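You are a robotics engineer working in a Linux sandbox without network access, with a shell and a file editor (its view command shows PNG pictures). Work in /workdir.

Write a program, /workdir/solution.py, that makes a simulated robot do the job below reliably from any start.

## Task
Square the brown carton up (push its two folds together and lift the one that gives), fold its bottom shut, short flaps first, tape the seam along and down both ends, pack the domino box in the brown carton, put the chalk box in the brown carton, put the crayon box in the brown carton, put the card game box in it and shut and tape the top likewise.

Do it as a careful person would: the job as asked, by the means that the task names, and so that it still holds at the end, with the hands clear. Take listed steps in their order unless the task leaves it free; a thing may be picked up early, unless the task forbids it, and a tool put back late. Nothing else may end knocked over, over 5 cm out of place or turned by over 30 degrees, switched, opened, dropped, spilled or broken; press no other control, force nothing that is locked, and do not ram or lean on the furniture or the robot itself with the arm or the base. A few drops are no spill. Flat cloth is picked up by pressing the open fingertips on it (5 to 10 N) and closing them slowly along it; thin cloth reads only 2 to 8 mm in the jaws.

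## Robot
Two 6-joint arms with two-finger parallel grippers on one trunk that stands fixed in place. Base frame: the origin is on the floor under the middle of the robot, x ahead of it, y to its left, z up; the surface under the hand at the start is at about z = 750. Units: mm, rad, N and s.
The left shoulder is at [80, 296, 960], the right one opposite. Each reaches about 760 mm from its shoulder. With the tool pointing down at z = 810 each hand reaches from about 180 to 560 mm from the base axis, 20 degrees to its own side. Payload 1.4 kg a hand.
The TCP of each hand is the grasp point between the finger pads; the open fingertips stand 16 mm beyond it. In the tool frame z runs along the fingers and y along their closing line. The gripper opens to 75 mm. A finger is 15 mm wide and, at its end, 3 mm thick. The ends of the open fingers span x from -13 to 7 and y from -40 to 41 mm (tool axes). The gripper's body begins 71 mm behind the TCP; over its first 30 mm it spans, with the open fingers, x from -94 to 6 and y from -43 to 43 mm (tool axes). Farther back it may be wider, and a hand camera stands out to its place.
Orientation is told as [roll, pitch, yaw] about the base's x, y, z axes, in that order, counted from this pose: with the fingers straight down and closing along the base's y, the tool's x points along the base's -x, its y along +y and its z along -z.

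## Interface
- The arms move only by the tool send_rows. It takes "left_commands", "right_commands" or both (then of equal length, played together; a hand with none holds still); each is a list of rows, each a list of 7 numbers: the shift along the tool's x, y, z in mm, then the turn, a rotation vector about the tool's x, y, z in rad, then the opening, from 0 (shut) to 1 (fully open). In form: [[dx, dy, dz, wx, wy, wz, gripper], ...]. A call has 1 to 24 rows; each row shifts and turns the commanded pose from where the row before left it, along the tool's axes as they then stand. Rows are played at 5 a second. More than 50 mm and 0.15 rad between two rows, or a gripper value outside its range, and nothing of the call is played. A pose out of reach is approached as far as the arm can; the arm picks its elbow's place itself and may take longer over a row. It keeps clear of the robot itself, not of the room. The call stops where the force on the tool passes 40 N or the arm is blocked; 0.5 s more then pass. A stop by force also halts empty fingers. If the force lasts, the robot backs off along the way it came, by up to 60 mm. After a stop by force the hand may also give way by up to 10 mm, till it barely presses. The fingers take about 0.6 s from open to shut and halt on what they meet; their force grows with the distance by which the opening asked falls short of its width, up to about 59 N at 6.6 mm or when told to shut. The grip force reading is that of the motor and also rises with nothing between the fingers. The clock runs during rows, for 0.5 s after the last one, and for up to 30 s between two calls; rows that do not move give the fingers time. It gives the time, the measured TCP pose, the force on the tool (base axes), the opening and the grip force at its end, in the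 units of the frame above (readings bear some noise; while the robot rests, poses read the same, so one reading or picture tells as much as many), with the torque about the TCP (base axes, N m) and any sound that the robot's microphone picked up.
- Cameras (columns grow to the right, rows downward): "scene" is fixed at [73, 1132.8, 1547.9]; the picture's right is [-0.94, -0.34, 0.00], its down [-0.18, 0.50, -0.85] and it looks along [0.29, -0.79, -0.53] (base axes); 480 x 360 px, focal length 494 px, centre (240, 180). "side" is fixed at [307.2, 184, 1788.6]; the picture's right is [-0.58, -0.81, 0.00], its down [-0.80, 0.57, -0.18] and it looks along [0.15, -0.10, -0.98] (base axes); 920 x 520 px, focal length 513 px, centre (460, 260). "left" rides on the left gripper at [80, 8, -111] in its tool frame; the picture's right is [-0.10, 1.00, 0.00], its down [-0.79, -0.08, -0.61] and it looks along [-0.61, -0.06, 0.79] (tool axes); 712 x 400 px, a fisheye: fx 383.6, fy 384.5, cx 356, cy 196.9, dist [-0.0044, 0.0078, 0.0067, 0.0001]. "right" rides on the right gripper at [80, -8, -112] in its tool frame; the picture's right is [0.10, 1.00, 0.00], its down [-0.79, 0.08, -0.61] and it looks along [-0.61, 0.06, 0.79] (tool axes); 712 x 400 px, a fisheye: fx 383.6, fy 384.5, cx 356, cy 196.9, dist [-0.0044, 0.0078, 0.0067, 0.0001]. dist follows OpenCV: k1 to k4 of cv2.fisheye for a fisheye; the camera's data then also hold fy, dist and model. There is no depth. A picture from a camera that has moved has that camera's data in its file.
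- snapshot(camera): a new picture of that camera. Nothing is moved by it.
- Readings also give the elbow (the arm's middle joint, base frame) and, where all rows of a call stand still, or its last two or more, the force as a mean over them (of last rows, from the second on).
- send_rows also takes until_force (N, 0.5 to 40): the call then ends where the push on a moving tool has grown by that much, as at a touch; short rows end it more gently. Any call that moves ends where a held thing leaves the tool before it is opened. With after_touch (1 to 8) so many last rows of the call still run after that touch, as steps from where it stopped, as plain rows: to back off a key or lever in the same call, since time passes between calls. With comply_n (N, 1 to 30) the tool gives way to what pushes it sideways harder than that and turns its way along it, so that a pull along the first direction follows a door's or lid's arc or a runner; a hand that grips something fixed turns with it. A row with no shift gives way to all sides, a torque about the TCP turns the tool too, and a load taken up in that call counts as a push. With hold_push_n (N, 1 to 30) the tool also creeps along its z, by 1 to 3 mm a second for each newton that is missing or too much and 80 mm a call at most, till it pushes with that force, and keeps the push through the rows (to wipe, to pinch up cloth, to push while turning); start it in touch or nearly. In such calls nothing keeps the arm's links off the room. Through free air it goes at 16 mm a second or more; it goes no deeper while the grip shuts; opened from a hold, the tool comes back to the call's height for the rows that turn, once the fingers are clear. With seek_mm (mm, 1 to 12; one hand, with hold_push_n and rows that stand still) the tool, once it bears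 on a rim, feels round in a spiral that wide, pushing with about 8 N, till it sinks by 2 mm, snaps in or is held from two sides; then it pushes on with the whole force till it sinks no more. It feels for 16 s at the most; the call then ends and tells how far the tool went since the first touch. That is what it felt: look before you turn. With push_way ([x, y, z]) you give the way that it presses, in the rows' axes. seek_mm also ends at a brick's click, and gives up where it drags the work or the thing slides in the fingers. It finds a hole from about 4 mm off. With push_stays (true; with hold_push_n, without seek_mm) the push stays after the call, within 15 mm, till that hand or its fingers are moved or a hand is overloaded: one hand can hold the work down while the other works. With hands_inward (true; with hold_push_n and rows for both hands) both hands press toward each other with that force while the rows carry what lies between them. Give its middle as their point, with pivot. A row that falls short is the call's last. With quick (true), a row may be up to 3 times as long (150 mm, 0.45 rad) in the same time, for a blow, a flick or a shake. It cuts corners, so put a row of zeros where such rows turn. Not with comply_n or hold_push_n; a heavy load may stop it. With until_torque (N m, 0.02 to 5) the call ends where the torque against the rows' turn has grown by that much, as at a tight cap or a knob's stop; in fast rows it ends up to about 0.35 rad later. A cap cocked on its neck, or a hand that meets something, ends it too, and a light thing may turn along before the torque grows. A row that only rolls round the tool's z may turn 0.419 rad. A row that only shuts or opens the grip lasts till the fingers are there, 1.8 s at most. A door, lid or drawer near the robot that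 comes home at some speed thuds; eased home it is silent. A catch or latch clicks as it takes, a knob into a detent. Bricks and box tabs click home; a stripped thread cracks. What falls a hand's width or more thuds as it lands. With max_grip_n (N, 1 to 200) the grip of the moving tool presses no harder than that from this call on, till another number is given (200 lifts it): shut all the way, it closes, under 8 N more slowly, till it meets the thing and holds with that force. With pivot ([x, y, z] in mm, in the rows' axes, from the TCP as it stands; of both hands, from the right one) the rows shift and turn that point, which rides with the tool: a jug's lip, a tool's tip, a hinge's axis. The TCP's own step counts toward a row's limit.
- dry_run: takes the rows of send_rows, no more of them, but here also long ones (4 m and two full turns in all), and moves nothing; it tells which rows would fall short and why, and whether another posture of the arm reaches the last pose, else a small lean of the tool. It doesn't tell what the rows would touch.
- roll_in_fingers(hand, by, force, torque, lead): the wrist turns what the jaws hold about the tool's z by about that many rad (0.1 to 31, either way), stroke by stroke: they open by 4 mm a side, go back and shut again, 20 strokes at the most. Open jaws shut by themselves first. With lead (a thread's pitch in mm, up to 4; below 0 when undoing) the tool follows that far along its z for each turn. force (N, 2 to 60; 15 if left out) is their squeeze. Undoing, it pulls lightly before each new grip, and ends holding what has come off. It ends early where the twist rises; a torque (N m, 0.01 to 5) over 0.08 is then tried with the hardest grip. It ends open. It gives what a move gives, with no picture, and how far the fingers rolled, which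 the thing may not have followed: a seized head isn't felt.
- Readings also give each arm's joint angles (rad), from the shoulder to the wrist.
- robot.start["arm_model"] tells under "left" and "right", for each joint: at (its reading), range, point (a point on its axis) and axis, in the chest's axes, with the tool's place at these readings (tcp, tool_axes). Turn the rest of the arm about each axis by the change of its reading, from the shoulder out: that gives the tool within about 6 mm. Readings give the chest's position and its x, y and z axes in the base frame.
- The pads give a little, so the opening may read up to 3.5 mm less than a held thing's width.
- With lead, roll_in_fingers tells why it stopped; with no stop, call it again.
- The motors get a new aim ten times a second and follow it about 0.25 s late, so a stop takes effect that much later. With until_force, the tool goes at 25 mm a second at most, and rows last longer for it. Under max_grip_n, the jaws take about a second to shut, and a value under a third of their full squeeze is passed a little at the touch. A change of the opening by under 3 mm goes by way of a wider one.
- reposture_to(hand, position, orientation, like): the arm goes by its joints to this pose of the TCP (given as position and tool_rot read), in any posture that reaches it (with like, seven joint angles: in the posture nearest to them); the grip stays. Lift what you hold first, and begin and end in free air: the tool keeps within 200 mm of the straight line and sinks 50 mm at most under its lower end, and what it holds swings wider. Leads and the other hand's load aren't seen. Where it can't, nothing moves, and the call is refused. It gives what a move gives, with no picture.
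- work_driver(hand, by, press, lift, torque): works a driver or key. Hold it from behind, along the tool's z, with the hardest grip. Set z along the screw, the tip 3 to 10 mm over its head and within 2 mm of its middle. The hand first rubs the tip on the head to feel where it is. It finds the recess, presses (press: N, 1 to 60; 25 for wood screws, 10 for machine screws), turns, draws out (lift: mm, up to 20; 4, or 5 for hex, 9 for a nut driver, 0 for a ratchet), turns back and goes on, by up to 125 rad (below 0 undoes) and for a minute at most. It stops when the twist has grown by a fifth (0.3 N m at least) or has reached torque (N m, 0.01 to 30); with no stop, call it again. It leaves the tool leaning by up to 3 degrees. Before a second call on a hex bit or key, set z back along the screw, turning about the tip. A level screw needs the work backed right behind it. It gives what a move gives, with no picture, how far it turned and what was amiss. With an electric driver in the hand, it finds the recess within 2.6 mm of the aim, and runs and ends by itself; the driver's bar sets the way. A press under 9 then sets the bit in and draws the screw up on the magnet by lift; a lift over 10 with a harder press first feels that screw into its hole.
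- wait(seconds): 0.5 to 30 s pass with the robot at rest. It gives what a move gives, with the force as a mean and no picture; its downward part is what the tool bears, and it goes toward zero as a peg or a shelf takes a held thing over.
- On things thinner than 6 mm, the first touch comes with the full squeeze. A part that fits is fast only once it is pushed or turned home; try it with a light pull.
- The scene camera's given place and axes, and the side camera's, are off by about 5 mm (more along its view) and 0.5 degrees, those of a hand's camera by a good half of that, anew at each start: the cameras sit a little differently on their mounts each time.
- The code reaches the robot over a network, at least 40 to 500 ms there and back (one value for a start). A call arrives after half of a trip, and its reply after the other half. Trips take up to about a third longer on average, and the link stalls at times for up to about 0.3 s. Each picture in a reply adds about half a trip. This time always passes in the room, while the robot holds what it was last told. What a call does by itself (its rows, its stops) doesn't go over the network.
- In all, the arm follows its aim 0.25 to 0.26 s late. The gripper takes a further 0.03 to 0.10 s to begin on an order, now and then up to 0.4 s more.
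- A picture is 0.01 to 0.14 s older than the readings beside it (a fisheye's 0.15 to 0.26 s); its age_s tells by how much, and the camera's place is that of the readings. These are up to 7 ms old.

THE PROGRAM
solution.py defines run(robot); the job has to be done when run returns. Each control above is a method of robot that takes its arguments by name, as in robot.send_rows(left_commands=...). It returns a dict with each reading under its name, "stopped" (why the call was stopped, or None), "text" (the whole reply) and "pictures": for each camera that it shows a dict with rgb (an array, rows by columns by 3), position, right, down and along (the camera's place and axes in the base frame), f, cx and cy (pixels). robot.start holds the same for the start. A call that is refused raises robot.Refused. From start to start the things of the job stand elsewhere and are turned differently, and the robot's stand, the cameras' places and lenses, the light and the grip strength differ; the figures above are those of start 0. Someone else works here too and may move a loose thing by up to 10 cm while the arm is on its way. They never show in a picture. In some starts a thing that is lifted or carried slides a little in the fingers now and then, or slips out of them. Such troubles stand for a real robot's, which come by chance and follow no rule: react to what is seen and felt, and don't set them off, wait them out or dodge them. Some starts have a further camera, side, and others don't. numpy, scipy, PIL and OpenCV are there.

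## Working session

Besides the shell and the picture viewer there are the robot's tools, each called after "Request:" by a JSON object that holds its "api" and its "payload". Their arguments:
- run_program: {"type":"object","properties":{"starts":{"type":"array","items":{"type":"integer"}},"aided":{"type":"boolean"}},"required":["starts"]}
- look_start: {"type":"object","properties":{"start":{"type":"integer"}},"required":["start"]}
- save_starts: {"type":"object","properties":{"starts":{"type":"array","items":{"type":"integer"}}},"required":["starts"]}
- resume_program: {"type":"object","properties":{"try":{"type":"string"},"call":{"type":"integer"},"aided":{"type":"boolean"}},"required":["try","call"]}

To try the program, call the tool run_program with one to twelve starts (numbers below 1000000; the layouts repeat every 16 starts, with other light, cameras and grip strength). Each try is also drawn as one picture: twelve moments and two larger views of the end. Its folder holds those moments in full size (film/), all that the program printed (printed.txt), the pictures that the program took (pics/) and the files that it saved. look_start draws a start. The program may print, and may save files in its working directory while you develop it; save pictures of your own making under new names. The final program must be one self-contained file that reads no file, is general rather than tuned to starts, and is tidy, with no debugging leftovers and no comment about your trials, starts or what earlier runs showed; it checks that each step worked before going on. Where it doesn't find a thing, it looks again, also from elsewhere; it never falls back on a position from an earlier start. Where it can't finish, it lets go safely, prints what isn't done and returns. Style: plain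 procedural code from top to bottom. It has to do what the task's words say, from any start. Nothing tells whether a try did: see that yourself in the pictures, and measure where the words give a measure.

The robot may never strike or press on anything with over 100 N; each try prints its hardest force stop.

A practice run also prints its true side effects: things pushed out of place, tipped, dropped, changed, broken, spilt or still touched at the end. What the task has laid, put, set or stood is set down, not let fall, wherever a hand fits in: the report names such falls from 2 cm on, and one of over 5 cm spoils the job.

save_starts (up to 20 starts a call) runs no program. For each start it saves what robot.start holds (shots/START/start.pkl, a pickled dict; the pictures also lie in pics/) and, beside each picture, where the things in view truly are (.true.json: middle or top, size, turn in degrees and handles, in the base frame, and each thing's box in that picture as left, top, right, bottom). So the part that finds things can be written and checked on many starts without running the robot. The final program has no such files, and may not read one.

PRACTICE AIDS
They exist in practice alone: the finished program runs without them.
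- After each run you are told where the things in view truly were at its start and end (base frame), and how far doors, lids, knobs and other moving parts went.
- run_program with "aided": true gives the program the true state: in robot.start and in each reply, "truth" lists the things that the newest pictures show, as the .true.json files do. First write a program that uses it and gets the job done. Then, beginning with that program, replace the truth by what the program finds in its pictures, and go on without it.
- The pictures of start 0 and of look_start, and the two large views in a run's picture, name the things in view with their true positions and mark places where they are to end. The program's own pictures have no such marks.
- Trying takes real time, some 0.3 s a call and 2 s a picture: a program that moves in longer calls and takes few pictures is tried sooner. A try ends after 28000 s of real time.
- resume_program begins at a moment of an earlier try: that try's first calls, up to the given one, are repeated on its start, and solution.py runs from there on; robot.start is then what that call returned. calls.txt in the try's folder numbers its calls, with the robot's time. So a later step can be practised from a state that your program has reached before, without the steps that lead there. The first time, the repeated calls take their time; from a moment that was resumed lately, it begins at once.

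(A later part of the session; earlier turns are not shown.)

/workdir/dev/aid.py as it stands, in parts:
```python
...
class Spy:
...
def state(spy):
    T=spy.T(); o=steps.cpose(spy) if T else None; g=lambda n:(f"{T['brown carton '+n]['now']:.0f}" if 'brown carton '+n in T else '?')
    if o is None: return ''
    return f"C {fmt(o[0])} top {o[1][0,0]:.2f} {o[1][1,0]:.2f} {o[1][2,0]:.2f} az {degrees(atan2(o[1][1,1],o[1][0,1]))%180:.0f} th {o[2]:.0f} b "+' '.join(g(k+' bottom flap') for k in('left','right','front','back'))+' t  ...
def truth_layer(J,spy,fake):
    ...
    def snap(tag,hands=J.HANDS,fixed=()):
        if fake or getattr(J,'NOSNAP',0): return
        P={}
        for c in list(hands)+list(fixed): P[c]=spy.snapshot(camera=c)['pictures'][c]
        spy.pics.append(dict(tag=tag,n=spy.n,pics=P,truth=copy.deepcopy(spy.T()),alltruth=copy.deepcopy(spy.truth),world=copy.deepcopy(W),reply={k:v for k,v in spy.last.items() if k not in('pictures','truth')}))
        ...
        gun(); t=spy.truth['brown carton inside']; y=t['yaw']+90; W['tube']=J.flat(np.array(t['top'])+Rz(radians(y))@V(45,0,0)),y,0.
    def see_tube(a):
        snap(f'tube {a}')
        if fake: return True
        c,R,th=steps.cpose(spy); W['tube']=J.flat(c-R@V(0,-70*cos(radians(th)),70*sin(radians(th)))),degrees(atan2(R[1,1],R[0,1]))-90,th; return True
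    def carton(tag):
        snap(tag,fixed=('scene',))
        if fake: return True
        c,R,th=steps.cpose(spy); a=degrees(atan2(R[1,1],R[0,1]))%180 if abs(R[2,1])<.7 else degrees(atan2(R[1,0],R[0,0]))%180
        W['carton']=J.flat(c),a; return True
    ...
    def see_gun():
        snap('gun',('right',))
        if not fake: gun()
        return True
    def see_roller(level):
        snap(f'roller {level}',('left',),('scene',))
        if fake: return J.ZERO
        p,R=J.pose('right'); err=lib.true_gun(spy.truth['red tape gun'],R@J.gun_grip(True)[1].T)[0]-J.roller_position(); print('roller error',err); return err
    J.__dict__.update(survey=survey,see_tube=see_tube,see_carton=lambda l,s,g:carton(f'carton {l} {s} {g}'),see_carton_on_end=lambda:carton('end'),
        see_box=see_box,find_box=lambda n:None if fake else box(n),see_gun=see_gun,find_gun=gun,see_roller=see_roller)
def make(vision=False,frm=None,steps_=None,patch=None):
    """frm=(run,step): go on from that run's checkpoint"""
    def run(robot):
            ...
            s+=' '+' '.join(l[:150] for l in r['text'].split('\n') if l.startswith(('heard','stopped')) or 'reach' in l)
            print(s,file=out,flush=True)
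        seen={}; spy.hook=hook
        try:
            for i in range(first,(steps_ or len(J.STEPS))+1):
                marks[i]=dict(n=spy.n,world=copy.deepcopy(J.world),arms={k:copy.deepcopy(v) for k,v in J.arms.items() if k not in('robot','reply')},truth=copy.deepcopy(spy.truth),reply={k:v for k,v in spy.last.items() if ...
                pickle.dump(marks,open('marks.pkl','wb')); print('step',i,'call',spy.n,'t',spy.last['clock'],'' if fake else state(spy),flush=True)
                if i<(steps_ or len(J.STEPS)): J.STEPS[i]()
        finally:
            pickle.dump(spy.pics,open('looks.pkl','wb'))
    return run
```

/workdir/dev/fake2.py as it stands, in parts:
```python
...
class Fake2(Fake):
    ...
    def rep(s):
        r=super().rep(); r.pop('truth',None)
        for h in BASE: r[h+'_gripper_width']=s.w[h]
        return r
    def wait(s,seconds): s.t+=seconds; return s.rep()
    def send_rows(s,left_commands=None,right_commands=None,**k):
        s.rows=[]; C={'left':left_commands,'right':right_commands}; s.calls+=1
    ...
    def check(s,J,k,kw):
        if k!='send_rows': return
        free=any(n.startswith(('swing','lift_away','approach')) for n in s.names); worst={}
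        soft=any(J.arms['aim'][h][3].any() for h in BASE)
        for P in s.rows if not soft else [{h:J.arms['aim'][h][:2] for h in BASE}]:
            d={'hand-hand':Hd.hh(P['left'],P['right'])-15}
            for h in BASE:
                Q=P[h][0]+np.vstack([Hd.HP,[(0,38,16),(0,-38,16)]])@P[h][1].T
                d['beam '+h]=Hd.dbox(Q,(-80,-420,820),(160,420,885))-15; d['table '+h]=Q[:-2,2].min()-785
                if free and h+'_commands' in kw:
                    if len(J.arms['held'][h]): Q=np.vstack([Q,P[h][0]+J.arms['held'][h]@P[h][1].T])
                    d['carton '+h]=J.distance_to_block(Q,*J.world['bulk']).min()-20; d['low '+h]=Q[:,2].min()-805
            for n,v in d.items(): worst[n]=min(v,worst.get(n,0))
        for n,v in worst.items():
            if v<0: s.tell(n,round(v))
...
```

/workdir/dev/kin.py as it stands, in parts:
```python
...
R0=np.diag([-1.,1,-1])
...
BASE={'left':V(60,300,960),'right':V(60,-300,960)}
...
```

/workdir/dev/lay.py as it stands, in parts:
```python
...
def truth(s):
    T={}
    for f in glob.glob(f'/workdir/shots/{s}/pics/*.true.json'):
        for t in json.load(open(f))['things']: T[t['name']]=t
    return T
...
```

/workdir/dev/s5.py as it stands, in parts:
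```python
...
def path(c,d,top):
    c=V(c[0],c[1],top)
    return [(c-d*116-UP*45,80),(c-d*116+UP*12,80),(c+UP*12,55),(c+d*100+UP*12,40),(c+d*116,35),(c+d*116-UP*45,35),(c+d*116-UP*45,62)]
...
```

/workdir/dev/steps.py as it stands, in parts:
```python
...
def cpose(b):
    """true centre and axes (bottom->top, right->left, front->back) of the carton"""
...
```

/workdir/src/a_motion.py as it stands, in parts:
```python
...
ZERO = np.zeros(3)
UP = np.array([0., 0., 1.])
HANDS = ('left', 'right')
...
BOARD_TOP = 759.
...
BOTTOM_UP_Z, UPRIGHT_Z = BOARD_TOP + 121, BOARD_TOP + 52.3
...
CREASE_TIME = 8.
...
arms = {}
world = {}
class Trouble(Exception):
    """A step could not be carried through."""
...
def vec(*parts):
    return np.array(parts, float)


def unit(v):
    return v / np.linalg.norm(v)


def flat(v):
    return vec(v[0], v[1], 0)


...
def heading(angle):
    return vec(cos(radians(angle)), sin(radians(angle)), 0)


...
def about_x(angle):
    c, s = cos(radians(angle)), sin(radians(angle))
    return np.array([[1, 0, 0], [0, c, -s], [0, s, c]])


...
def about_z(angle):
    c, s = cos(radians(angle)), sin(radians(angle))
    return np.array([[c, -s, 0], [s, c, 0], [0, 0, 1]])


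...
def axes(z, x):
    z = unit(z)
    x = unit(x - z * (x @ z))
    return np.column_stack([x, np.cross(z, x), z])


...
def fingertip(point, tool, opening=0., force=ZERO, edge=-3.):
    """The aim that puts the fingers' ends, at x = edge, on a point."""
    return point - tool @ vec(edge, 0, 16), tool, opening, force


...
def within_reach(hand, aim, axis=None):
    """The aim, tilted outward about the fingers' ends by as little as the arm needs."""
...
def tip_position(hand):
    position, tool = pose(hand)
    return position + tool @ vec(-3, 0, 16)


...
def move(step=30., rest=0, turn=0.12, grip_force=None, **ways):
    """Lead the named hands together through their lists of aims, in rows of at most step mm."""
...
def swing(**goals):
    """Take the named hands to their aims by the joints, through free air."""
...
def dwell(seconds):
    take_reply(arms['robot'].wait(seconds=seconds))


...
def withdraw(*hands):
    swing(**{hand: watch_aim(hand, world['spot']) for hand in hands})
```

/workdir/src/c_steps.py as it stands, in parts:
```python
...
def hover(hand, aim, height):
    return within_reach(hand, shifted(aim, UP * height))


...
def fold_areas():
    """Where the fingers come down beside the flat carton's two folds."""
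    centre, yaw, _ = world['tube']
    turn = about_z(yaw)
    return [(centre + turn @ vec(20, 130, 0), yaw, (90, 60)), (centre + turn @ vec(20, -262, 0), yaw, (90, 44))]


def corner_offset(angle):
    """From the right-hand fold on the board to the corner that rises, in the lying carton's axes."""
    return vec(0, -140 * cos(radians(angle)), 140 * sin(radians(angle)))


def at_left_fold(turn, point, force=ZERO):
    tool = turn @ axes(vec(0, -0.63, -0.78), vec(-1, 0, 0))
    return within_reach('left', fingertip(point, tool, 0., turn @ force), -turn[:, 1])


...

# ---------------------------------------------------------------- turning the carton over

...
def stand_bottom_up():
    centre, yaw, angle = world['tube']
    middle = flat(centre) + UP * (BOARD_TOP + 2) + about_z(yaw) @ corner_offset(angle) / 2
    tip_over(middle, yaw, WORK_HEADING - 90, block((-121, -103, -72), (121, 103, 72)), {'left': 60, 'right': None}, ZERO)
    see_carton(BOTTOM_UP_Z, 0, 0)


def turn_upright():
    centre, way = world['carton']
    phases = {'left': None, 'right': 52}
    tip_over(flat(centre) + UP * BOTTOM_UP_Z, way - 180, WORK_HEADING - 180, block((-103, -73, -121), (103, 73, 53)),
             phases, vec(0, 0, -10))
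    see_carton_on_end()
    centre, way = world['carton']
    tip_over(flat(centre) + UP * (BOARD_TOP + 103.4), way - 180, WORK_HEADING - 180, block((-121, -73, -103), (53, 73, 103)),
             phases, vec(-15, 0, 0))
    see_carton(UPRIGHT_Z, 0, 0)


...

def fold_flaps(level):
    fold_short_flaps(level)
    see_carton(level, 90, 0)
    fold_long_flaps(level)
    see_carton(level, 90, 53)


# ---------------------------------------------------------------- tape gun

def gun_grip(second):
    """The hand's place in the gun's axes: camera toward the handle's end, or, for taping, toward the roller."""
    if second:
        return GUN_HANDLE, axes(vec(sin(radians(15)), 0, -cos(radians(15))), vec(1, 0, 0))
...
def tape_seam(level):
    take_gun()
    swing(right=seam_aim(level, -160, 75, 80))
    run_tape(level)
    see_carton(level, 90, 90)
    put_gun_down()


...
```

Request:
{"api": "run_program", "payload": {"starts": [8,24,40,56,72,88], "aided": true}}

```text
start 8: the program ran to its end; ended at 86 s after 42 calls; force stops 2, the hardest at 40 N; side effects: none; picture: runs/039_start8/film.png
truly, at the start (base frame, mm): brown carton middle [390.0, 80.0, 761.0], turned -90.0 degrees; domino box middle [477.0, 357.0, 777.0], turned -48.0 degrees; brown carton inside top [345.0, 80.0, 832.0], turned -90.0 degrees; chalk box middle [300.0, -225.0, 774.0], turned 2.0 degrees; crayon box middle [249.0, 251.0, 773.0], turned -47.0 degrees; card game box middle [537.0, -224.0, 771.0], turned -66.0 degrees; brown carton back bottom flap middle [304.0, -60.0, 770.0], turned to 0.0 degrees (shut 90.0, open 0.0); brown carton left bottom flap middle [308.0, 110.0, 767.0], turned to 0.0 degrees (shut 90.0, open 0.0); brown carton left wall middle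 [390.0, 110.0, 767.0], turned to 2.0 degrees (shut 90.0, open 0.0); brown carton back wall middle [390.0, -60.0, 770.0], turned to 178.0 degrees (shut 90.0, open 0.0); brown carton front bottom flap middle [304.0, 80.0, 761.0], turned to 0.0 degrees (shut 90.0, open 0.0); brown carton left top flap middle [472.0, 110.0, 767.0], turned to 0.0 degrees (shut 90.0, open 0.0); black work board middle [390.0, 10.0, 754.0], turned -90.0 degrees; brown carton front top flap middle [476.0, 80.0, 761.0], turned to 0.0 degrees (shut 90.0, open 0.0); brown carton back top flap middle [476.0, -60.0, 770.0], turned to 0.0 degrees (shut 90.0, open 0.0); base tier left door middle [342.0, 490.0, 871.0], turned to 0.0 degrees (shut 0.0, open 150.0)
truly, at the end (base frame, mm): brown carton middle [387.0, -5.0, 761.0], turned -89.0 degrees; domino box middle [477.0, 357.0, 777.0], turned -48.0 degrees; brown carton inside top [342.0, -6.0, 832.0], turned -89.0 degrees; chalk box middle [297.0, -266.0, 774.0], turned 1.0 degrees; crayon box middle [249.0, 251.0, 773.0], turned -47.0 degrees; card game box middle [551.0, -262.0, 771.0], turned -53.0 degrees; brown carton right wall middle [390.0, -175.0, 766.0], turned to 4.3 degrees (shut 90.0, open 0.0); brown carton back wall middle [389.0, -145.0, 775.0], turned to 175.7 degrees (shut 90.0, open 0.0); brown carton right top flap middle [472.0, -174.0, 766.0], turned to 0.1 degrees (shut 90.0, open 0.0); brown carton left wall middle [386.0, 25.0, 770.0], turned to 4.3 degrees (shut 90.0, open 0.0); brown carton back bottom flap middle [303.0, -146.0, 775.0], turned to -0.2 degrees (shut 90.0, open 0.0); brown carton back top flap middle [475.0, -143.0, 775.0], turned to -0.3 degrees (shut 90.0, open 0.0); black work board middle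 [390.0, 10.0, 754.0], turned -90.0 degrees; brown carton left bottom flap middle [304.0, 24.0, 770.0], turned to 0.0 degrees (shut 90.0, open 0.0); brown carton left top flap middle [469.0, 27.0, 770.0], turned to -0.8 degrees (shut 90.0, open 0.0); red tape gun middle [399.0, -371.0, 788.0], turned -6.0 degrees
truly, parts that move: brown carton back bottom flap turns from 90 (shut) to 0 (open) degrees: 0 at the start, -0.2 to 0.1 on the way, -0.2 at the end; brown carton left bottom flap turns from 90 (shut) to 0 (open) degrees: 0 at the start, 0 to 0 on the way, 0 at the end; brown carton left wall turns from 90 (shut) to 0 (open) degrees: 2 at the start, 2 to 17 on the way, 4.3 at the end; brown carton back wall turns from 90 (shut) to 0 (open) degrees: 178 at the start, 163 to 178 on the way, 175.7 at the end; brown carton front bottom flap turns from 90 (shut) to 0 (open) degrees: 0 at the start, 0 to 0 on the way, 0 at the end; brown carton left top flap turns from 90 (shut) to 0 (open) degrees: 0 at the start, -0.8 to 0 on the way, -0.8 at the end; brown carton front top flap turns from 90 (shut) to 0 (open) degrees: 0 at the start, 0 to 1.2 on the way, 0.8 at the end; brown carton back top flap turns from 90 (shut) to 0 (open) degrees: 0 at the start, -0.3 to 0.1 on the way, -0.3 at the end
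step 0 call 0 t 0.0 C 390 9 766 top 1.00 0.00 0.00 az 90 th 2 b 0 ? 0 0 t 0 ? 0 0
step 1 call 1 t 1.7 C 390 9 766 top 1.00 -0.00 0.00 az 90 th 2 b 0 ? 0 0 t 0 ? ? ?
(48, 48, 0, 0) stopped in row 6 (left hand): the force on the tool passed i
(54, 54, 0, 0) stopped in row 3 (right hand): the force on the tool passed 
(54, 54, 10, 15) [5, 39] 316 1:2.7
(44, 44, 10, 15) [5, 23] 336 12:4.4
(48, 48, 10, 15) [5, 31] 332 -0:3.3
(48, 6, 0, 0) [5, 1] 342 13:4.4
(54, 20, 0, 0) [5, 2] 338 12:4.5
(48, 48, 10, 0) [6, 29] 315 1:3.2
step 2 call 42 t 85.7 C 388 -75 768 top 1.00 0.02 -0.00 az 91 th 4 b 0 ? 0 -0 t -1 ? 1 -0

start 24: the program ran to its end; ended at 115 s after 59 calls; force stops 2, the hardest at 40 N; side effects: none; picture: runs/039_start24/film.png
truly, at the start (base frame, mm): brown carton middle [390.0, 80.0, 761.0], turned -90.0 degrees; domino box middle [477.0, 357.0, 777.0], turned -48.0 degrees; brown carton inside top [345.0, 80.0, 832.0], turned -90.0 degrees; chalk box middle [300.0, -225.0, 774.0], turned 2.0 degrees; crayon box middle [249.0, 251.0, 773.0], turned -47.0 degrees; card game box middle [537.0, -224.0, 771.0], turned -66.0 degrees; brown carton back bottom flap middle [304.0, -60.0, 770.0], turned to 0.0 degrees (shut 90.0, open 0.0); brown carton back wall middle [390.0, -60.0, 770.0], turned to 178.0 degrees (shut 90.0, open 0.0); brown carton front bottom flap middle [304.0, 80.0, 761.0], turned to 0.0 degrees (shut 90.0, open 0.0); brown carton left bottom flap middle [308.0, 110.0, 767.0], turned to 0.0 degrees (shut 90.0, open 0.0); black work board middle [390.0, 10.0, 754.0], turned -90.0 degrees; brown carton left wall middle [390.0, 110.0, 767.0], turned to 2.0 degrees (shut 90.0, open 0.0); brown carton back top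 flap middle [476.0, -60.0, 770.0], turned to 0.0 degrees (shut 90.0, open 0.0); brown carton left top flap middle [472.0, 110.0, 767.0], turned to 0.0 degrees (shut 90.0, open 0.0); brown carton front top flap middle [476.0, 80.0, 761.0], turned to 0.0 degrees (shut 90.0, open 0.0); base tier left door middle [342.0, 490.0, 871.0], turned to 0.0 degrees (shut 0.0, open 150.0)
truly, at the end (base frame, mm): brown carton middle [387.0, 86.0, 761.0], turned -91.0 degrees; domino box middle [477.0, 357.0, 777.0], turned -48.0 degrees; brown carton inside top [342.0, 87.0, 832.0], turned -91.0 degrees; chalk box middle [300.0, -225.0, 774.0], turned 2.0 degrees; crayon box middle [249.0, 251.0, 773.0], turned -47.0 degrees; card game box middle [537.0, -224.0, 771.0], turned -66.0 degrees; brown carton left wall middle [387.0, 117.0, 767.0], turned to 2.0 degrees (shut 90.0, open 0.0); brown carton back wall middle [384.0, -53.0, 770.0], turned to 178.0 degrees (shut 90.0, open 0.0); brown carton left top flap middle [470.0, 115.0, 767.0], turned to 0.0 degrees (shut 90.0, open 0.0); brown carton left bottom flap middle [305.0, 118.0, 767.0], turned to 0.0 degrees (shut 90.0, open 0.0); brown carton back top flap middle [471.0, -55.0, 770.0], turned to 0.0 degrees (shut 90.0, open 0.0); brown carton front top flap middle [473.0, 85.0, 761.0], turned to 0.3 degrees (shut 90.0, open 0.0); brown carton front bottom flap middle [300.0, 88.0, 761.0], turned to 0.0 degrees (shut 90.0, open 0.0); brown carton back bottom flap middle [298.0, -52.0, 770.0], turned to 0.0 degrees (shut 90.0, open 0.0); red tape gun middle [398.0, -350.0, 788.0], turned 0.0 degrees; black work board middle [390.0, 10.0, 754.0], turned -90.0 degrees
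truly, parts that move: brown carton back bottom flap turns from 90 (shut) to 0 (open) degrees: 0 at the start, 0 to 0 on the way, 0 at the end; brown carton back wall turns from 90 (shut) to 0 (open) degrees: 178 at the start, 174.4 to 178 on the way, 178 at the end; brown carton front bottom flap turns from 90 (shut) to 0 (open) degrees: 0 at the start, 0 to 0 on the way, 0 at the end; brown carton left bottom flap turns from 90 (shut) to 0 (open) degrees: 0 at the start, 0 to 0 on the way, 0 at the end; brown carton left wall turns from 90 (shut) to 0 (open) degrees: 2 at the start, 2 to 5.6 on the way, 2 at the end; brown carton back top flap turns from 90 (shut) to 0 (open) degrees: 0 at the start, 0 to 0 on the way, 0 at the end; brown carton left top flap turns from 90 (shut) to 0 (open) degrees: 0 at the start, 0 to 0 on the way, 0 at the end; brown carton front top flap turns from 90 (shut) to 0 (open) degrees: 0 at the start, 0 to 0.3 on the way, 0.3 at the end
step 0 call 0 t 0.0 C 390 9 766 top 1.00 0.00 0.00 az 90 th 2 b 0 ? 0 0 t 0 ? 0 0
step 1 call 1 t 1.7 C 390 9 766 top 1.00 -0.00 0.00 az 90 th 2 b 0 ? 0 0 t 0 ? ? ?
(54, 54, 10, 15) stopped in row 7 (left hand): the force on the tool passed i
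(44, 44, 10, 15) stopped in row 7 (left hand): the force on the tool passed i
(48, 48, 10, 15) [3, 6] 340 14 13 18 22 31
(48, 6, 0, 0) [3, 1] 345 12 11 18:5.6
(54, 20, 0, 0) [2, 1] 342 12 12 18 22 30:5.1
(48, 48, 10, 0) [4, 3] 340 12 12 18 24 30
(48, 48, 0, 15) [1, 6] 338 14 12 14 23 31:5.5
(8, 8, 'x', 0) [2, -1] 352 8 10 13 19 25
step 2 call 59 t 115.0 C 386 16 766 top 1.00 -0.02 -0.00 az 89 th 2 b 0 ? 0 0 t 0 ? 0 0

start 40: the program ran to its end; ended at 113 s after 56 calls; force stops 2, the hardest at 40 N; side effects: none; picture: runs/039_start40/film.png
truly, at the start (base frame, mm): brown carton middle [390.0, 80.0, 761.0], turned -90.0 degrees; domino box middle [477.0, 357.0, 777.0], turned -48.0 degrees; brown carton inside top [345.0, 80.0, 832.0], turned -90.0 degrees; chalk box middle [300.0, -225.0, 774.0], turned 2.0 degrees; crayon box middle [249.0, 251.0, 773.0], turned -47.0 degrees; card game box middle [537.0, -224.0, 771.0], turned -66.0 degrees; brown carton back bottom flap middle [304.0, -60.0, 770.0], turned to 0.0 degrees (shut 90.0, open 0.0); brown carton left bottom flap middle [308.0, 110.0, 767.0], turned to 0.0 degrees (shut 90.0, open 0.0); brown carton back wall middle [390.0, -60.0, 770.0], turned to 178.0 degrees (shut 90.0, open 0.0); brown carton left wall middle [390.0, 110.0, 767.0], turned to 2.0 degrees (shut 90.0, open 0.0); brown carton front bottom flap middle [304.0, 80.0, 761.0], turned to 0.0 degrees (shut 90.0, open 0.0); black work board middle [390.0, 10.0, 754.0], turned -90.0 degrees; brown carton left top flap middle [472.0, 110.0, 767.0], turned to 0.0 degrees (shut 90.0, open 0.0); base tier left door middle [342.0, 490.0, 871.0], turned to 0.0 degrees (shut 0.0, open 150.0); brown carton front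 top flap middle [476.0, 80.0, 761.0], turned to 0.0 degrees (shut 90.0, open 0.0); brown carton back top flap middle [476.0, -60.0, 770.0], turned to 0.0 degrees (shut 90.0, open 0.0)
truly, at the end (base frame, mm): brown carton middle [388.0, 84.0, 761.0], turned -92.0 degrees; domino box middle [477.0, 357.0, 777.0], turned -48.0 degrees; brown carton inside top [344.0, 85.0, 832.0], turned -92.0 degrees; chalk box middle [300.0, -225.0, 774.0], turned 2.0 degrees; crayon box middle [249.0, 251.0, 773.0], turned -47.0 degrees; card game box middle [537.0, -224.0, 771.0], turned -66.0 degrees; brown carton left wall middle [389.0, 114.0, 767.0], turned to 2.0 degrees (shut 90.0, open 0.0); brown carton left top flap middle [472.0, 111.0, 767.0], turned to 0.0 degrees (shut 90.0, open 0.0); brown carton left bottom flap middle [307.0, 116.0, 767.0], turned to 0.0 degrees (shut 90.0, open 0.0); brown carton back wall middle [384.0, -56.0, 770.0], turned to 178.0 degrees (shut 90.0, open 0.0); brown carton back top flap middle [470.0, -59.0, 770.0], turned to 0.0 degrees (shut 90.0, open 0.0); brown carton front top flap middle [475.0, 81.0, 761.0], turned to 0.1 degrees (shut 90.0, open 0.0); brown carton front bottom flap middle [302.0, 86.0, 761.0], turned to 0.0 degrees (shut 90.0, open 0.0); brown carton back bottom flap middle [298.0, -54.0, 770.0], turned to 0.0 degrees (shut 90.0, open 0.0); red tape gun middle [399.0, -350.0, 788.0], turned 0.0 degrees; black work board middle [390.0, 10.0, 754.0], turned -90.0 degrees
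truly, parts that move: brown carton back bottom flap turns from 90 (shut) to 0 (open) degrees: 0 at the start, 0 to 0 on the way, 0 at the end; brown carton left bottom flap turns from 90 (shut) to 0 (open) degrees: 0 at the start, 0 to 0 on the way, 0 at the end; brown carton back wall turns from 90 (shut) to 0 (open) degrees: 178 at the start, 174.3 to 178 on the way, 178 at the end; brown carton left wall turns from 90 (shut) to 0 (open) degrees: 2 at the start, 2 to 5.7 on the way, 2 at the end; brown carton front bottom flap turns from 90 (shut) to 0 (open) degrees: 0 at the start, 0 to 0 on the way, 0 at the end; brown carton left top flap turns from 90 (shut) to 0 (open) degrees: 0 at the start, 0 to 0 on the way, 0 at the end; base tier left door turns from 0 (shut) to 150 (open) degrees: 0 at the start, 0 to 0 on the way, 0 at the end; brown carton front top flap turns from 90 (shut) to 0 (open) degrees: 0 at the start, 0 to 0.1 on the way, 0.1 at the end
step 0 call 0 t 0.0 C 390 9 766 top 1.00 0.00 0.00 az 90 th 2 b 0 ? 0 0 t 0 ? 0 0
step 1 call 1 t 1.7 C 390 9 766 top 1.00 -0.00 0.00 az 90 th 2 b 0 ? 0 0 t 0 ? ? ?
(48, 48, 10, 15) [2, 6] 340 13 12 17 22:5.7
(48, 6, 0, 0) [2, 1] 344 13 12 16:5.4
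(54, 20, 0, 0) [2, 1] 343 12 12 14 22 29
(48, 48, 10, 0) stopped in row 6 (right hand): the force on the tool passed 
(48, 48, 0, 15) stopped in row 7 (right hand): the force on the tool passed 
(8, 8, 'x', 0) [2, -1] 351 10 10 13 19 26
(14, 14, 'x', 0) [3, -1] 351 8 9 13 18 25
(22, 22, 'x', 0) [3, 1] 351 8 8 14:3.6
step 2 call 56 t 112.8 C 386 13 766 top 1.00 -0.03 -0.00 az 88 th 2 b 0 ? 0 0 t 0 ? 0 0

start 56: the program ran to its end; ended at 137 s after 67 calls; force stops 1, the hardest at 40 N; side effects: toy carton right is still touched; picture: runs/039_start56/film.png
truly, at the start (base frame, mm): brown carton middle [390.0, 80.0, 761.0], turned -90.0 degrees; domino box middle [477.0, 357.0, 777.0], turned -48.0 degrees; brown carton inside top [345.0, 80.0, 832.0], turned -90.0 degrees; chalk box middle [300.0, -225.0, 774.0], turned 2.0 degrees; crayon box middle [249.0, 251.0, 773.0], turned -47.0 degrees; card game box middle [537.0, -224.0, 771.0], turned -66.0 degrees; brown carton back bottom flap middle [304.0, -60.0, 770.0], turned to 0.0 degrees (shut 90.0, open 0.0); brown carton right bottom flap middle [308.0, -90.0, 763.0], turned to -0.0 degrees (shut 90.0, open 0.0); brown carton back wall middle [390.0, -60.0, 770.0], turned to 178.0 degrees (shut 90.0, open 0.0); brown carton right wall middle [390.0, -90.0, 763.0], turned to 2.0 degrees (shut 90.0, open 0.0); brown carton left wall middle [390.0, 110.0, 767.0], turned to 2.0 degrees (shut 90.0, open 0.0); brown carton left bottom flap middle [308.0, 110.0, 767.0], turned to 0.0 degrees (shut 90.0, open 0.0); black work board middle [390.0, 10.0, 754.0], turned -90.0 degrees; brown carton left top flap middle [472.0, 110.0, 767.0], turned to 0.0 degrees (shut 90.0, open 0.0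); brown carton right top flap middle [472.0, -90.0, 763.0], turned to -0.0 degrees (shut 90.0, open 0.0); brown carton back top flap middle [476.0, -60.0, 770.0], turned to 0.0 degrees (shut 90.0, open 0.0)
truly, at the end (base frame, mm): brown carton middle [381.0, 40.0, 772.0], turned -86.0 degrees; domino box middle [477.0, 357.0, 777.0], turned -48.0 degrees; brown carton inside top [336.0, 45.0, 843.0], turned -86.0 degrees; chalk box middle [300.0, -225.0, 774.0], turned 2.0 degrees; crayon box middle [249.0, 251.0, 773.0], turned -47.0 degrees; card game box middle [537.0, -224.0, 771.0], turned -66.0 degrees; brown carton right wall middle [391.0, -123.0, 814.0], turned to 19.4 degrees (shut 90.0, open 0.0); brown carton right bottom flap middle [309.0, -128.0, 814.0], turned to -0.0 degrees (shut 90.0, open 0.0); brown carton back wall middle [389.0, -85.0, 837.0], turned to 160.6 degrees (shut 90.0, open 0.0); brown carton right top flap middle [474.0, -117.0, 814.0], turned to 0.2 degrees (shut 90.0, open 0.0); brown carton left wall middle [378.0, 77.0, 795.0], turned to 19.4 degrees (shut 90.0, open 0.0); brown carton back bottom flap middle [303.0, -91.0, 837.0], turned to 0.1 degrees (shut 90.0, open 0.0); brown carton left top flap middle [461.0, 82.0, 795.0], turned to 0.1 degrees (shut 90.0, open 0.0); brown carton back top flap middle [475.0, -80.0, 837.0], turned to 0.1 degrees (shut 90.0, open 0.0); brown carton left bottom flap middle [296.0, 72.0, 795.0], turned to 0.0 degrees (shut 90.0, open 0.0); brown carton front top flap middle [467.0, 45.0, 772.0], turned to 0.4 degrees (shut 90.0, open 0.0)
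truly, parts that move: brown carton back bottom flap turns from 90 (shut) to 0 (open) degrees: 0 at the start, 0 to 0.1 on the way, 0.1 at the end; brown carton right bottom flap turns from 90 (shut) to 0 (open) degrees: -0 at the start, -0 to -0 on the way, -0 at the end; brown carton back wall turns from 90 (shut) to 0 (open) degrees: 178 at the start, 157.3 to 178 on the way, 160.6 at the end; brown carton right wall turns from 90 (shut) to 0 (open) degrees: 2 at the start, 2 to 22.7 on the way, 19.4 at the end; brown carton left wall turns from 90 (shut) to 0 (open) degrees: 2 at the start, 2 to 22.7 on the way, 19.4 at the end; brown carton left bottom flap turns from 90 (shut) to 0 (open) degrees: 0 at the start, 0 to 0 on the way, 0 at the end; brown carton left top flap turns from 90 (shut) to 0 (open) degrees: 0 at the start, 0 to 0.1 on the way, 0.1 at the end; brown carton right top flap turns from 90 (shut) to 0 (open) degrees: -0 at the start, -0 to 0.2 on the way, 0.2 at the end
step 0 call 0 t 0.0 C 390 10 765 top 1.00 0.00 0.00 az 90 th 2 b 0 -0 ? 0 t 0 -0 ? 0
step 1 call 1 t 1.6 C 390 10 765 top 1.00 -0.00 -0.00 az 90 th 2 b 0 -0 0 0 t ? ? ? ?
(54, 20, 0, 0) [2, 1] 342 12 12 16 20 29:5.5
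(48, 48, 10, 0) [4, 3] 340 12 12 17 21 29
(48, 48, 0, 15) stopped in row 7 (right hand): the force on the tool passed 
(8, 8, 'x', 0) [2, -2] 352 9 8 14 19 26
(14, 14, 'x', 0) [2, -1] 351 9 9 12 19 26
(22, 22, 'x', 0) [3, 9] 351 9 8 14:3.0 20:3.2 25:3.6
(48, 48, 0, 0) [2, 4] 338 14 13 18 20 30:5.1
(54, 54, 0, 0) [2, 5] 338 14 13 16 23 9:22.7
step 2 call 67 t 136.9 C 385 -23 805 top 1.00 0.06 -0.00 az 94 th 19 b 0 -0 ? 0 t 0 0 0 0

start 72: the program ran to its end; ended at 109 s after 55 calls; force stops 0; side effects: none; picture: runs/039_start72/film.png
truly, at the start (base frame, mm): domino box middle [477.0, 357.0, 777.0], turned -47.0 degrees; brown carton inside top [345.0, 80.0, 832.0], turned -90.0 degrees; chalk box middle [300.0, -225.0, 774.0], turned 2.0 degrees; crayon box middle [249.0, 251.0, 773.0], turned -47.0 degrees; card game box middle [537.0, -224.0, 771.0], turned -66.0 degrees; brown carton back bottom flap middle [304.0, -60.0, 770.0], turned to 0.0 degrees (shut 90.0, open 0.0); brown carton back wall middle [390.0, -60.0, 770.0], turned to 178.0 degrees (shut 90.0, open 0.0); brown carton front bottom flap middle [304.0, 80.0, 761.0], turned to 0.0 degrees (shut 90.0, open 0.0); black work board middle [390.0, 10.0, 754.0], turned -90.0 degrees; brown carton left bottom flap middle [308.0, 110.0, 767.0], turned to 0.0 degrees (shut 90.0, open 0.0); brown carton left wall middle [390.0, 110.0, 767.0], turned to 2.0 degrees (shut 90.0, open 0.0); brown carton back top flap middle [476.0, -60.0, 770.0], turned to 0.0 degrees (shut 90.0, open 0.0); brown carton left top flap middle [472.0, 110.0, 767.0], turned to 0.0 degrees (shut 90.0, open 0.0); brown carton front top flap middle [476.0, 80.0, 761.0], turned to 0.0 degrees (shut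 90.0, open 0.0); base tier left door middle [342.0, 490.0, 871.0], turned to 0.0 degrees (shut 0.0, open 150.0); base tier front snap bead middle [451.0, 491.0, 967.0], slid to 0.0 (shut 0.0, open 4.0)
truly, at the end (base frame, mm): domino box middle [477.0, 357.0, 777.0], turned -47.0 degrees; brown carton inside top [330.0, -73.0, 832.0], turned -89.0 degrees; chalk box middle [284.0, -333.0, 774.0], turned 0.0 degrees; crayon box middle [249.0, 251.0, 773.0], turned -47.0 degrees; card game box middle [554.0, -265.0, 771.0], turned -41.0 degrees; brown carton right wall middle [376.0, -243.0, 763.0], turned to 2.0 degrees (shut 90.0, open 0.0); black work board middle [390.0, 10.0, 754.0], turned -90.0 degrees; brown carton back wall middle [376.0, -212.0, 770.0], turned to 178.0 degrees (shut 90.0, open 0.0); red tape gun middle [400.0, -375.0, 788.0], turned -3.0 degrees; brown carton left wall middle [374.0, -42.0, 767.0], turned to 2.0 degrees (shut 90.0, open 0.0); brown carton back top flap middle [462.0, -211.0, 770.0], turned to -0.1 degrees (shut 90.0, open 0.0); brown carton back bottom flap middle [290.0, -213.0, 770.0], turned to -0.0 degrees (shut 90.0, open 0.0); brown carton left bottom flap middle [292.0, -43.0, 767.0], turned to 0.0 degrees (shut 90.0, open 0.0); brown carton left top flap middle [456.0, -41.0, 767.0], turned to 0.0 degrees (shut 90.0, open 0.0); brown carton front bottom flap middle [288.0, -73.0, 761.0], turned to 0.1 degrees (shut 90.0, open 0.0); brown carton front top flap middle [461.0, -71.0, 761.0], turned to 0.0 degrees (shut 90.0, open 0.0)
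truly, parts that move: brown carton back bottom flap turns from 90 (shut) to 0 (open) degrees: 0 at the start, 0 to 0 on the way, -0 at the end; brown carton back wall turns from 90 (shut) to 0 (open) degrees: 178 at the start, 178 to 178 on the way, 178 at the end; brown carton front bottom flap turns from 90 (shut) to 0 (open) degrees: 0 at the start, 0 to 0.1 on the way, 0.1 at the end; brown carton left bottom flap turns from 90 (shut) to 0 (open) degrees: 0 at the start, 0 to 0 on the way, 0 at the end; brown carton left wall turns from 90 (shut) to 0 (open) degrees: 2 at the start, 2 to 2 on the way, 2 at the end; brown carton back top flap turns from 90 (shut) to 0 (open) degrees: 0 at the start, -0.1 to 0 on the way, -0.1 at the end; brown carton left top flap turns from 90 (shut) to 0 (open) degrees: 0 at the start, 0 to 0 on the way, 0 at the end; brown carton front top flap turns from 90 (shut) to 0 (open) degrees: 0 at the start, 0 to 0 on the way, 0 at the end
step 0 call 0 t 0.0 C 390 9 766 top 1.00 0.00 0.00 az 90 th 2 b 0 ? 0 0 t 0 ? 0 0
step 1 call 1 t 1.7 C 390 9 766 top 1.00 -0.00 -0.00 az 90 th 2 b 0 ? 0 0 t 0 ? 0 ?
(48, 48, 0, 15) [1, 6] 339 11 12 15 22 30
(8, 8, 'x', 0) [2, -1] 351 9 9 13 20 26
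(14, 14, 'x', 0) [3, 3] 351 8 8 13 18 25
(22, 22, 'x', 0) [3, 17] 346 -1
(48, 48, 0, 0) [3, 29] 328 -0
(54, 54, 0, 0) [4, 41] 338 5 1
(54, 54, 10, 15) [4, 41] 339 6 -0
(44, 44, 10, 15) [5, 34] 328 4
step 2 call 55 t 109.2 C 375 -143 766 top 1.00 0.01 0.00 az 91 th 2 b 0 ? 0 -0 t 0 ? 0 -0

start 88: the program ran to its end; ended at 90 s after 41 calls; force stops 3, the hardest at 40 N; side effects: none; picture: runs/039_start88/film.png
truly, at the start (base frame, mm): brown carton middle [390.0, 80.0, 761.0], turned -90.0 degrees; domino box middle [477.0, 357.0, 777.0], turned -48.0 degrees; brown carton inside top [345.0, 80.0, 832.0], turned -90.0 degrees; chalk box middle [300.0, -225.0, 774.0], turned 2.0 degrees; crayon box middle [249.0, 251.0, 773.0], turned -47.0 degrees; card game box middle [537.0, -224.0, 771.0], turned -66.0 degrees; brown carton back bottom flap middle [304.0, -60.0, 770.0], turned to 0.0 degrees (shut 90.0, open 0.0); brown carton back wall middle [390.0, -60.0, 770.0], turned to 178.0 degrees (shut 90.0, open 0.0); brown carton front bottom flap middle [304.0, 80.0, 761.0], turned to 0.0 degrees (shut 90.0, open 0.0); black work board middle [390.0, 10.0, 754.0], turned -90.0 degrees; brown carton left bottom flap middle [308.0, 110.0, 767.0], turned to 0.0 degrees (shut 90.0, open 0.0); brown carton left wall middle [390.0, 110.0, 767.0], turned to 2.0 degrees (shut 90.0, open 0.0); base tier front snap bead middle [451.0, 491.0, 967.0], slid to 0.0 (shut 0.0, open 4.0); brown carton back top flap middle [476.0, -60.0, 770.0], turned to 0.0 degrees (shut 90.0, open 0.0); base tier left door middle [342.0, 490.0, 871.0], turned to 0.0 degrees (shut 0.0, open 150.0); brown carton front top flap middle [476.0, 80.0, 761.0], turned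 to 0.0 degrees (shut 90.0, open 0.0)
truly, at the end (base frame, mm): brown carton middle [377.0, -19.0, 761.0], turned -88.0 degrees; domino box middle [477.0, 357.0, 777.0], turned -48.0 degrees; brown carton inside top [332.0, -21.0, 832.0], turned -88.0 degrees; chalk box middle [291.0, -282.0, 774.0], turned 2.0 degrees; crayon box middle [249.0, 251.0, 773.0], turned -47.0 degrees; card game box middle [552.0, -263.0, 771.0], turned -42.0 degrees; brown carton right wall middle [382.0, -190.0, 763.0], turned to 2.0 degrees (shut 90.0, open 0.0); red tape gun middle [395.0, -347.0, 788.0], turned -3.0 degrees; brown carton left wall middle [376.0, 11.0, 767.0], turned to 2.0 degrees (shut 90.0, open 0.0); black work board middle [390.0, 10.0, 754.0], turned -90.0 degrees; brown carton back wall middle [381.0, -159.0, 770.0], turned to 178.0 degrees (shut 90.0, open 0.0); brown carton left top flap middle [458.0, 13.0, 767.0], turned to 0.0 degrees (shut 90.0, open 0.0); brown carton left bottom flap middle [293.0, 8.0, 767.0], turned to 0.0 degrees (shut 90.0, open 0.0); brown carton back top flap middle [467.0, -157.0, 770.0], turned to -0.0 degrees (shut 90.0, open 0.0); brown carton back bottom flap middle [294.0, -162.0, 770.0], turned to 0.0 degrees (shut 90.0, open 0.0); brown carton front top flap middle [463.0, -17.0, 761.0], turned to 0.1 degrees (shut 90.0, open 0.0)
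truly, parts that move: brown carton back bottom flap turns from 90 (shut) to 0 (open) degrees: 0 at the start, 0 to 0 on the way, 0 at the end; brown carton back wall turns from 90 (shut) to 0 (open) degrees: 178 at the start, 178 to 178 on the way, 178 at the end; brown carton front bottom flap turns from 90 (shut) to 0 (open) degrees: 0 at the start, 0 to 0 on the way, 0 at the end; brown carton left bottom flap turns from 90 (shut) to 0 (open) degrees: 0 at the start, 0 to 0 on the way, 0 at the end; brown carton left wall turns from 90 (shut) to 0 (open) degrees: 2 at the start, 2 to 2 on the way, 2 at the end; base tier front snap bead slides from 0 (shut) to 4 (open) mm: 0 at the start, 0 to 0 on the way, 0 at the end; brown carton back top flap turns from 90 (shut) to 0 (open) degrees: 0 at the start, 0 to 0 on the way, -0 at the end; base tier left door turns from 0 (shut) to 150 (open) degrees: 0 at the start, 0 to 0 on the way, 0 at the end
step 0 call 0 t 0.0 C 390 10 766 top 1.00 0.00 -0.00 az 90 th 2 b 0 ? 0 0 t ? ? 0 0
step 1 call 1 t 1.8 C 390 9 766 top 1.00 -0.00 0.00 az 90 th 2 b 0 ? 0 0 t 0 ? ? ?
(14, 14, 'x', 0) [3, -1] 351 8 9 13 19 26
(22, 22, 'x', 0) [3, 17] 344 -1
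(48, 48, 0, 0) stopped in row 7 (left hand): the force on the tool passed i
(54, 54, 0, 0) [4, 41] 341 -0
(54, 54, 10, 15) [4, 43] 338 7 1
(44, 44, 10, 15) stopped in row 7 (left hand): the force on the tool passed i
(48, 48, 10, 15) [5, 37] 338 5 -1
(48, 6, 0, 0) stopped in row 6 (left hand): the force on the tool passed i
step 2 call 41 t 90.0 C 379 -90 766 top 1.00 0.03 -0.00 az 92 th 2 b 0 ? 0 0 t 0 ? 0 -0
```

```bash
cd /workdir; python3 - <<'EOF'
c=open('src/c_steps.py').read()
i=c.index('def at_left_fold'); j=c.index('# ---------------------------------------------------------------- turning the carton over')
c=c[:i]+'''def at_left_fold(turn, point, force=ZERO, lean=48.):
    tool = turn @ about_x(-lean) @ np.diag([-1., 1., -1.])
    return within_reach('left', fingertip(point, tool, 0., turn @ force), -turn[:, 1])


def at_right_fold(turn, point, force=ZERO, risen=0.):
    tool = turn @ axes(vec(0.05 + 0.35 * risen, 0.09, -1), vec(-1, 0, 0))
    return within_reach('right', fingertip(point, tool, 0., turn @ force), -turn[:, 1])


def left_fold():
    centre, yaw, _ = world['tube']
    return about_z(yaw), flat(centre) + UP * BOARD_TOP + heading(yaw + 90) * 100


def felt(hand, point, way):
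    """The point, moved along a way to where the hand's fingers are."""
    return point + way * ((tip_position(hand) - point) @ way)


def open_tube(lean):
    """Push the two folds together and lift the right one, which gives, until the walls stand."""
    turn, fold = left_fold()
    across = turn[:, 1]

    def left(point, force=ZERO):
        return at_left_fold(turn, point, force, lean)

    for _ in range(3):
        expected = fold
        swing(left=left(fold + across * 18 + UP * 110), right=at_right_fold(turn, fold - across * 358 + UP * 110))
        see_tube()
        turn, fold = left_fold()
        across = turn[:, 1]
        if np.linalg.norm(fold - expected) < 25:
            break
    corner = fold + turn @ (corner_offset(world['tube'][2]) - vec(0, 200, 0)) * vec(1, 1, 0)
    move(step=25, left=[left(fold + across * 18 + UP * z) for z in (50, 17)],
         right=[at_right_fold(turn, corner - across * 18 + UP * z) for z in (50, 17)])
    move(step=3.5, left=[left(fold + across * 18 - UP * 5)], right=[at_right_fold(turn, corner - across * 18 - UP * 4)])
    move(step=6, rest=1, left=[left(fold + UP * 2, vec(0, -4, -2.5))], right=[at_right_fold(turn, corner + UP * 2, vec(0, 4, -1.5))])
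    fold, corner = felt('left', fold, across), felt('right', corner, across)
    if abs((fold - corner) @ across - 342) > 16:
        move(left=[hover('left', left(fold + across * 18), 60)], right=[hover('right', at_right_fold(turn, corner - across * 18), 60)])
        return

    def raise_corner(stations, step, slide=ZERO):
        lefts, rights = [], []
        for angle, push in stations:
            way = unit(vec(0, 200, 0) - corner_offset(angle))
            lefts.append(left(fold + slide + UP * 2, vec(0, -push * way[1], 0 if slide.any() else -2)))
            rights.append(at_right_fold(turn, corner + slide + across * 140 + turn @ corner_offset(angle) + UP * (3 - angle / 8),
                                        way * push, min(1., angle / 70)))
        move(step=step, rest=1, left=lefts, right=rights)

    raise_corner(((0, 16), (4, 22), (5, 33)), 12)
    raise_corner(((9, 33),), 8)
    raise_corner(((15, 24), (22, 17), (30, 12), (42, 9)), 14)
    if np.linalg.norm(tip_position('left') - tip_position('right')) < 331:
        slide = across * np.clip((world['spot'] + vec(0, 120, 0) - fold) @ across, -130, 0)
        if slide @ across < -15:
            raise_corner(((42, 9),), 14, slide)
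        slide = felt('left', fold, across) - fold
        fold, corner = fold + slide, corner + slide
        raise_corner(((60, 6), (78, 5), (95, 4.5)), 14)
        fold = felt('left', fold, across)
    else:
        raise_corner(((22, 12), (3, 8)), 14)
        move(left=[left(fold + across * 18 + UP * 5)], right=[at_right_fold(turn, corner - across * 18 + UP * 5)])
        move(**{hand: [hover(hand, arms['aim'][hand], 60)] for hand in HANDS})
        return
    move(step=16, rest=1, left=[left(fold + UP * 2, vec(0, 0, -2))],
         right=[at_right_fold(turn, fold + turn @ corner_offset(angle) - UP * 8 - across * (200 + back), ZERO, 1.)
                for angle, back in ((70, 0), (50, 5), (35, 15), (20, 30))])
    move(left=[left(fold + across * 20 + UP * 50)], right=[hover('right', arms['aim']['right'], 70)])
    world['tube'] = fold - across * 100, world['tube'][1], 45.
    world['bulk'] = fold - across * 160, world['tube'][1], (242, 320), BOARD_TOP + 110


def set_creases(most):
    """Fold the walls well past square, so that they stay square when they spring back."""
    turn, fold = left_fold()
    across, sprung = turn[:, 1], world['tube'][2]
    tool = turn @ axes(vec(0.25, 0.58, -1), vec(-1, 0, 0))

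    def hook(angle, force=ZERO, up=0., back=0.):
        lead = fold + turn @ corner_offset(angle) + UP * (7 + up) + across * (36 - 200 - back)
        return within_reach('right', fingertip(lead - tool[:, 1] * 21.5, tool, 40 / 75, turn @ force), -tool[:, 1])

    def prop(out, up, force=ZERO):
        return at_left_fold(turn, fold + across * out + UP * up, force, 40.)

    swing(left=prop(20, 50), right=hook(sprung, up=50, back=15))
    move(left=[prop(14, 17)], right=[hook(sprung, up=25, back=15)])
    move(step=4, left=[prop(10, -3)], right=[hook(sprung, up=3, back=15)])
    move(step=12, rest=1, left=[prop(2, 2, vec(0, 0, -2))], right=[hook(sprung, up=3)])
    move(step=12, rest=1, left=[prop(0, 2, vec(0, -3, -2))],
         right=[hook(angle, vec(0, 2, 0), 2) for angle in np.arange(sprung + 12, 75, 15)]
         + [hook(max(80, sprung), vec(0, 3, -1)), hook(95, vec(0, 3, -6))])
    fold = felt('left', fold, across) - across * 2
    move(step=20, rest=1, left=[prop(90, 75)], right=[hook(95, vec(0, 2, -6))])
    move(step=12, rest=1, right=[hook(angle, vec(0, 1.5, -6)) for angle in np.linspace(100, most, 4)])
    dwell(CREASE_TIME)
    move(step=12, rest=1, right=[hook(angle, -UP * push) for angle, push in ((120, 5), (112, 4), (95, 3))]
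         + [hook(85, up=8, back=12), hook(75, up=30, back=25)])
    move(right=[hover('right', arms['aim']['right'], 50)])
    world['tube'] = fold - across * 100, world['tube'][1], 85.
    world['bulk'] = *world['tube'][:2], (242, 215), BOARD_TOP + 145


def square_up():
    leans, overs = [48, 53, 44, 50, 55, 46], [135, 142, 146]
    while world['tube'][2] < (80 if len(overs) > 1 else 74):
        if not leans or not overs:
            raise Trouble('the carton does not stay square')
        if world['tube'][2] < 15:
            open_tube(leans.pop(0))
        else:
            set_creases(overs.pop(0))
        withdraw(*HANDS)
        see_tube()


'''+c[j:]
i=c.index('def fold_flaps'); j=c.index('# ---------------------------------------------------------------- tape gun')
c=c[:i]+'''def fold_flaps(level):
    for fold, pair, least in ((fold_short_flaps, 'short', 72), (fold_long_flaps, 'long', 38)):
        for _ in range(3):
            fold(level)
            see_carton(level)
            if min(world[pair]) > least:
                break
        else:
            raise Trouble(f'the {pair} flaps do not stay folded')


'''+c[j:]
c=c.replace("see_carton(BOTTOM_UP_Z, 0, 0)","see_carton(BOTTOM_UP_Z)").replace("see_carton(UPRIGHT_Z, 0, 0)","see_carton(UPRIGHT_Z)").replace("see_carton(level, 90, 90)","see_carton(level)")
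c=c.replace("(turn @ vec(20, 130, 0), yaw, (90, 60))","XX")
c=c.replace("[(centre + turn @ vec(20, 130, 0), yaw, (90, 60)), (centre + turn @ vec(20, -262, 0), yaw, (90, 44))]","[(centre + turn @ vec(0, 130, 0), yaw, (70, 60)), (centre + turn @ vec(45, 190, 0), yaw, (110, 80)),\n            (centre + turn @ vec(20, -262, 0), yaw, (90, 44))]")
open('src/c_steps.py','w').write(c)
s=open('dev/aid.py').read()
s=s.replace('''    def see_tube(a):
        snap(f'tube {a}')
        if fake: return True''','''    def see_tube():
        snap('tube',fixed=('scene',))
        if fake: return True''')
s=s.replace('''    def carton(tag):
        snap(tag,fixed=('scene',))
        if fake: return True
''','''    def carton(tag,level=None):
        snap(tag,fixed=('scene',))
        if fake: W['short']=W['long']=(90,90); return True
        c,R,th=steps.cpose(spy); want={J.BOTTOM_UP_Z:-1,J.UPRIGHT_Z:1,None:0}[level]
        if abs(R[2,0]-want)>0.15 or level and abs(c[2]-level)>12: raise J.Trouble('carton stands wrong')
        end='bottom' if want<0 else 'top'; g=lambda n:spy.truth.get(f'brown carton {n} {end} flap',{'now':0})['now']
        W['short']=g('left'),g('right'); W['long']=g('front'),g('back')
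''')
s=s.replace("see_carton=lambda l,s,g:carton(f'carton {l} {s} {g}')","see_carton=lambda l:carton(f'carton {l}',l)")
s=s.replace("        finally:\n","        except J.Trouble:\n            print(''.join(l for l in __import__('traceback').format_exc().splitlines(True)[-7:]),state(spy) if not fake else '')\n        finally:\n")
open('dev/aid.py','w').write(s)
f=open('dev/fake2.py').read()
f=f.replace("        r=super().rep(); r.pop('truth',None)\n","""        r=super().rep(); r.pop('truth',None)
        for h in BASE:
            if hasattr(s,'J') and s.J.arms['aim'][h][3].any():
                p,R=s.J.arms['aim'][h][:2]; r[h+'_position']=list(p); r[h+'_tool_rot']=list(Rot.from_matrix(R@R0.T).as_euler('xyz'))
""").replace("        if k!='send_rows': return\n","        s.J=J\n        if k!='send_rows': return\n")
open('dev/fake2.py','w').write(f)
EOF
cat > solution.py <<'EOF'
import sys; sys.path.insert(0,'/workdir/dev')
import aid
run=aid.make()
EOF
cd dev; python3 fake2.py 14 9 0 6 7 2>&1 | grep -v "^step" | grep -v "hand-hand \['fold\|table left \['open_tube\|tip_over:3" | cut -c1-150 | tail -40
```

```text
   FAKE table left ['raise_corner:245', 'open_tube:249'] -4
   FAKE table left ['raise_corner:245', 'open_tube:253'] -4
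   FAKE table left ['raise_corner:245', 'open_tube:256'] -4
   FAKE carton left ['withdraw:367', 'square_up:311'] -8
   FAKE carton left ['set_creases:284', 'square_up:310'] -29
   FAKE low left ['set_creases:284', 'square_up:310'] -20
   FAKE carton right ['set_creases:284', 'square_up:310'] -2
   FAKE table left ['set_creases:286', 'square_up:310'] -3
   FAKE beam left ['fold_short_flaps:411', 'fold_flaps:453'] -6
== start 0 time 775 calls 330
   FAKE low left ['approach:74', 'move_box_clear:162'] -2
   FAKE low right ['lift_away:78', 'move_box_clear:167'] -2
   FAKE table left ['raise_corner:245', 'open_tube:247'] -4
   FAKE table left ['raise_corner:245', 'open_tube:248'] -4
   FAKE table left ['raise_corner:245', 'open_tube:249'] -4
   FAKE table left ['raise_corner:245', 'open_tube:253'] -4
   FAKE table left ['raise_corner:245', 'open_tube:256'] -4
   FAKE carton left ['withdraw:367', 'square_up:311'] -8
   FAKE carton left ['set_creases:284', 'square_up:310'] -29
   FAKE low left ['set_creases:284', 'square_up:310'] -20
   FAKE carton right ['set_creases:284', 'square_up:310'] -2
   FAKE table left ['set_creases:286', 'square_up:310'] -3
   FAKE beam left ['fold_short_flaps:411', 'fold_flaps:453'] -4
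== start 6 time 735 calls 305
   FAKE beam left ['move_box_clear:163', 'clear_areas:174'] -4
   FAKE beam left ['set_jaws:353', 'move_box_clear:164'] -4
   FAKE table left ['raise_corner:245', 'open_tube:247'] -4
   FAKE table left ['raise_corner:245', 'open_tube:248'] -4
   FAKE table left ['raise_corner:245', 'open_tube:249'] -4
   FAKE table left ['raise_corner:245', 'open_tube:253'] -4
   FAKE table left ['raise_corner:245', 'open_tube:256'] -4
   FAKE beam right ['open_tube:263', 'square_up:308'] -18
   FAKE beam right ['open_tube:266', 'square_up:308'] -4
   FAKE carton left ['withdraw:367', 'square_up:311'] -9
   FAKE carton left ['set_creases:284', 'square_up:310'] -29
   FAKE low left ['set_creases:284', 'square_up:310'] -20
   FAKE carton right ['set_creases:284', 'square_up:310'] -2
   FAKE table left ['set_creases:286', 'square_up:310'] -3
   FAKE beam left ['fold_short_flaps:411', 'fold_flaps:453'] -6
== start 7 time 714 calls 294
```

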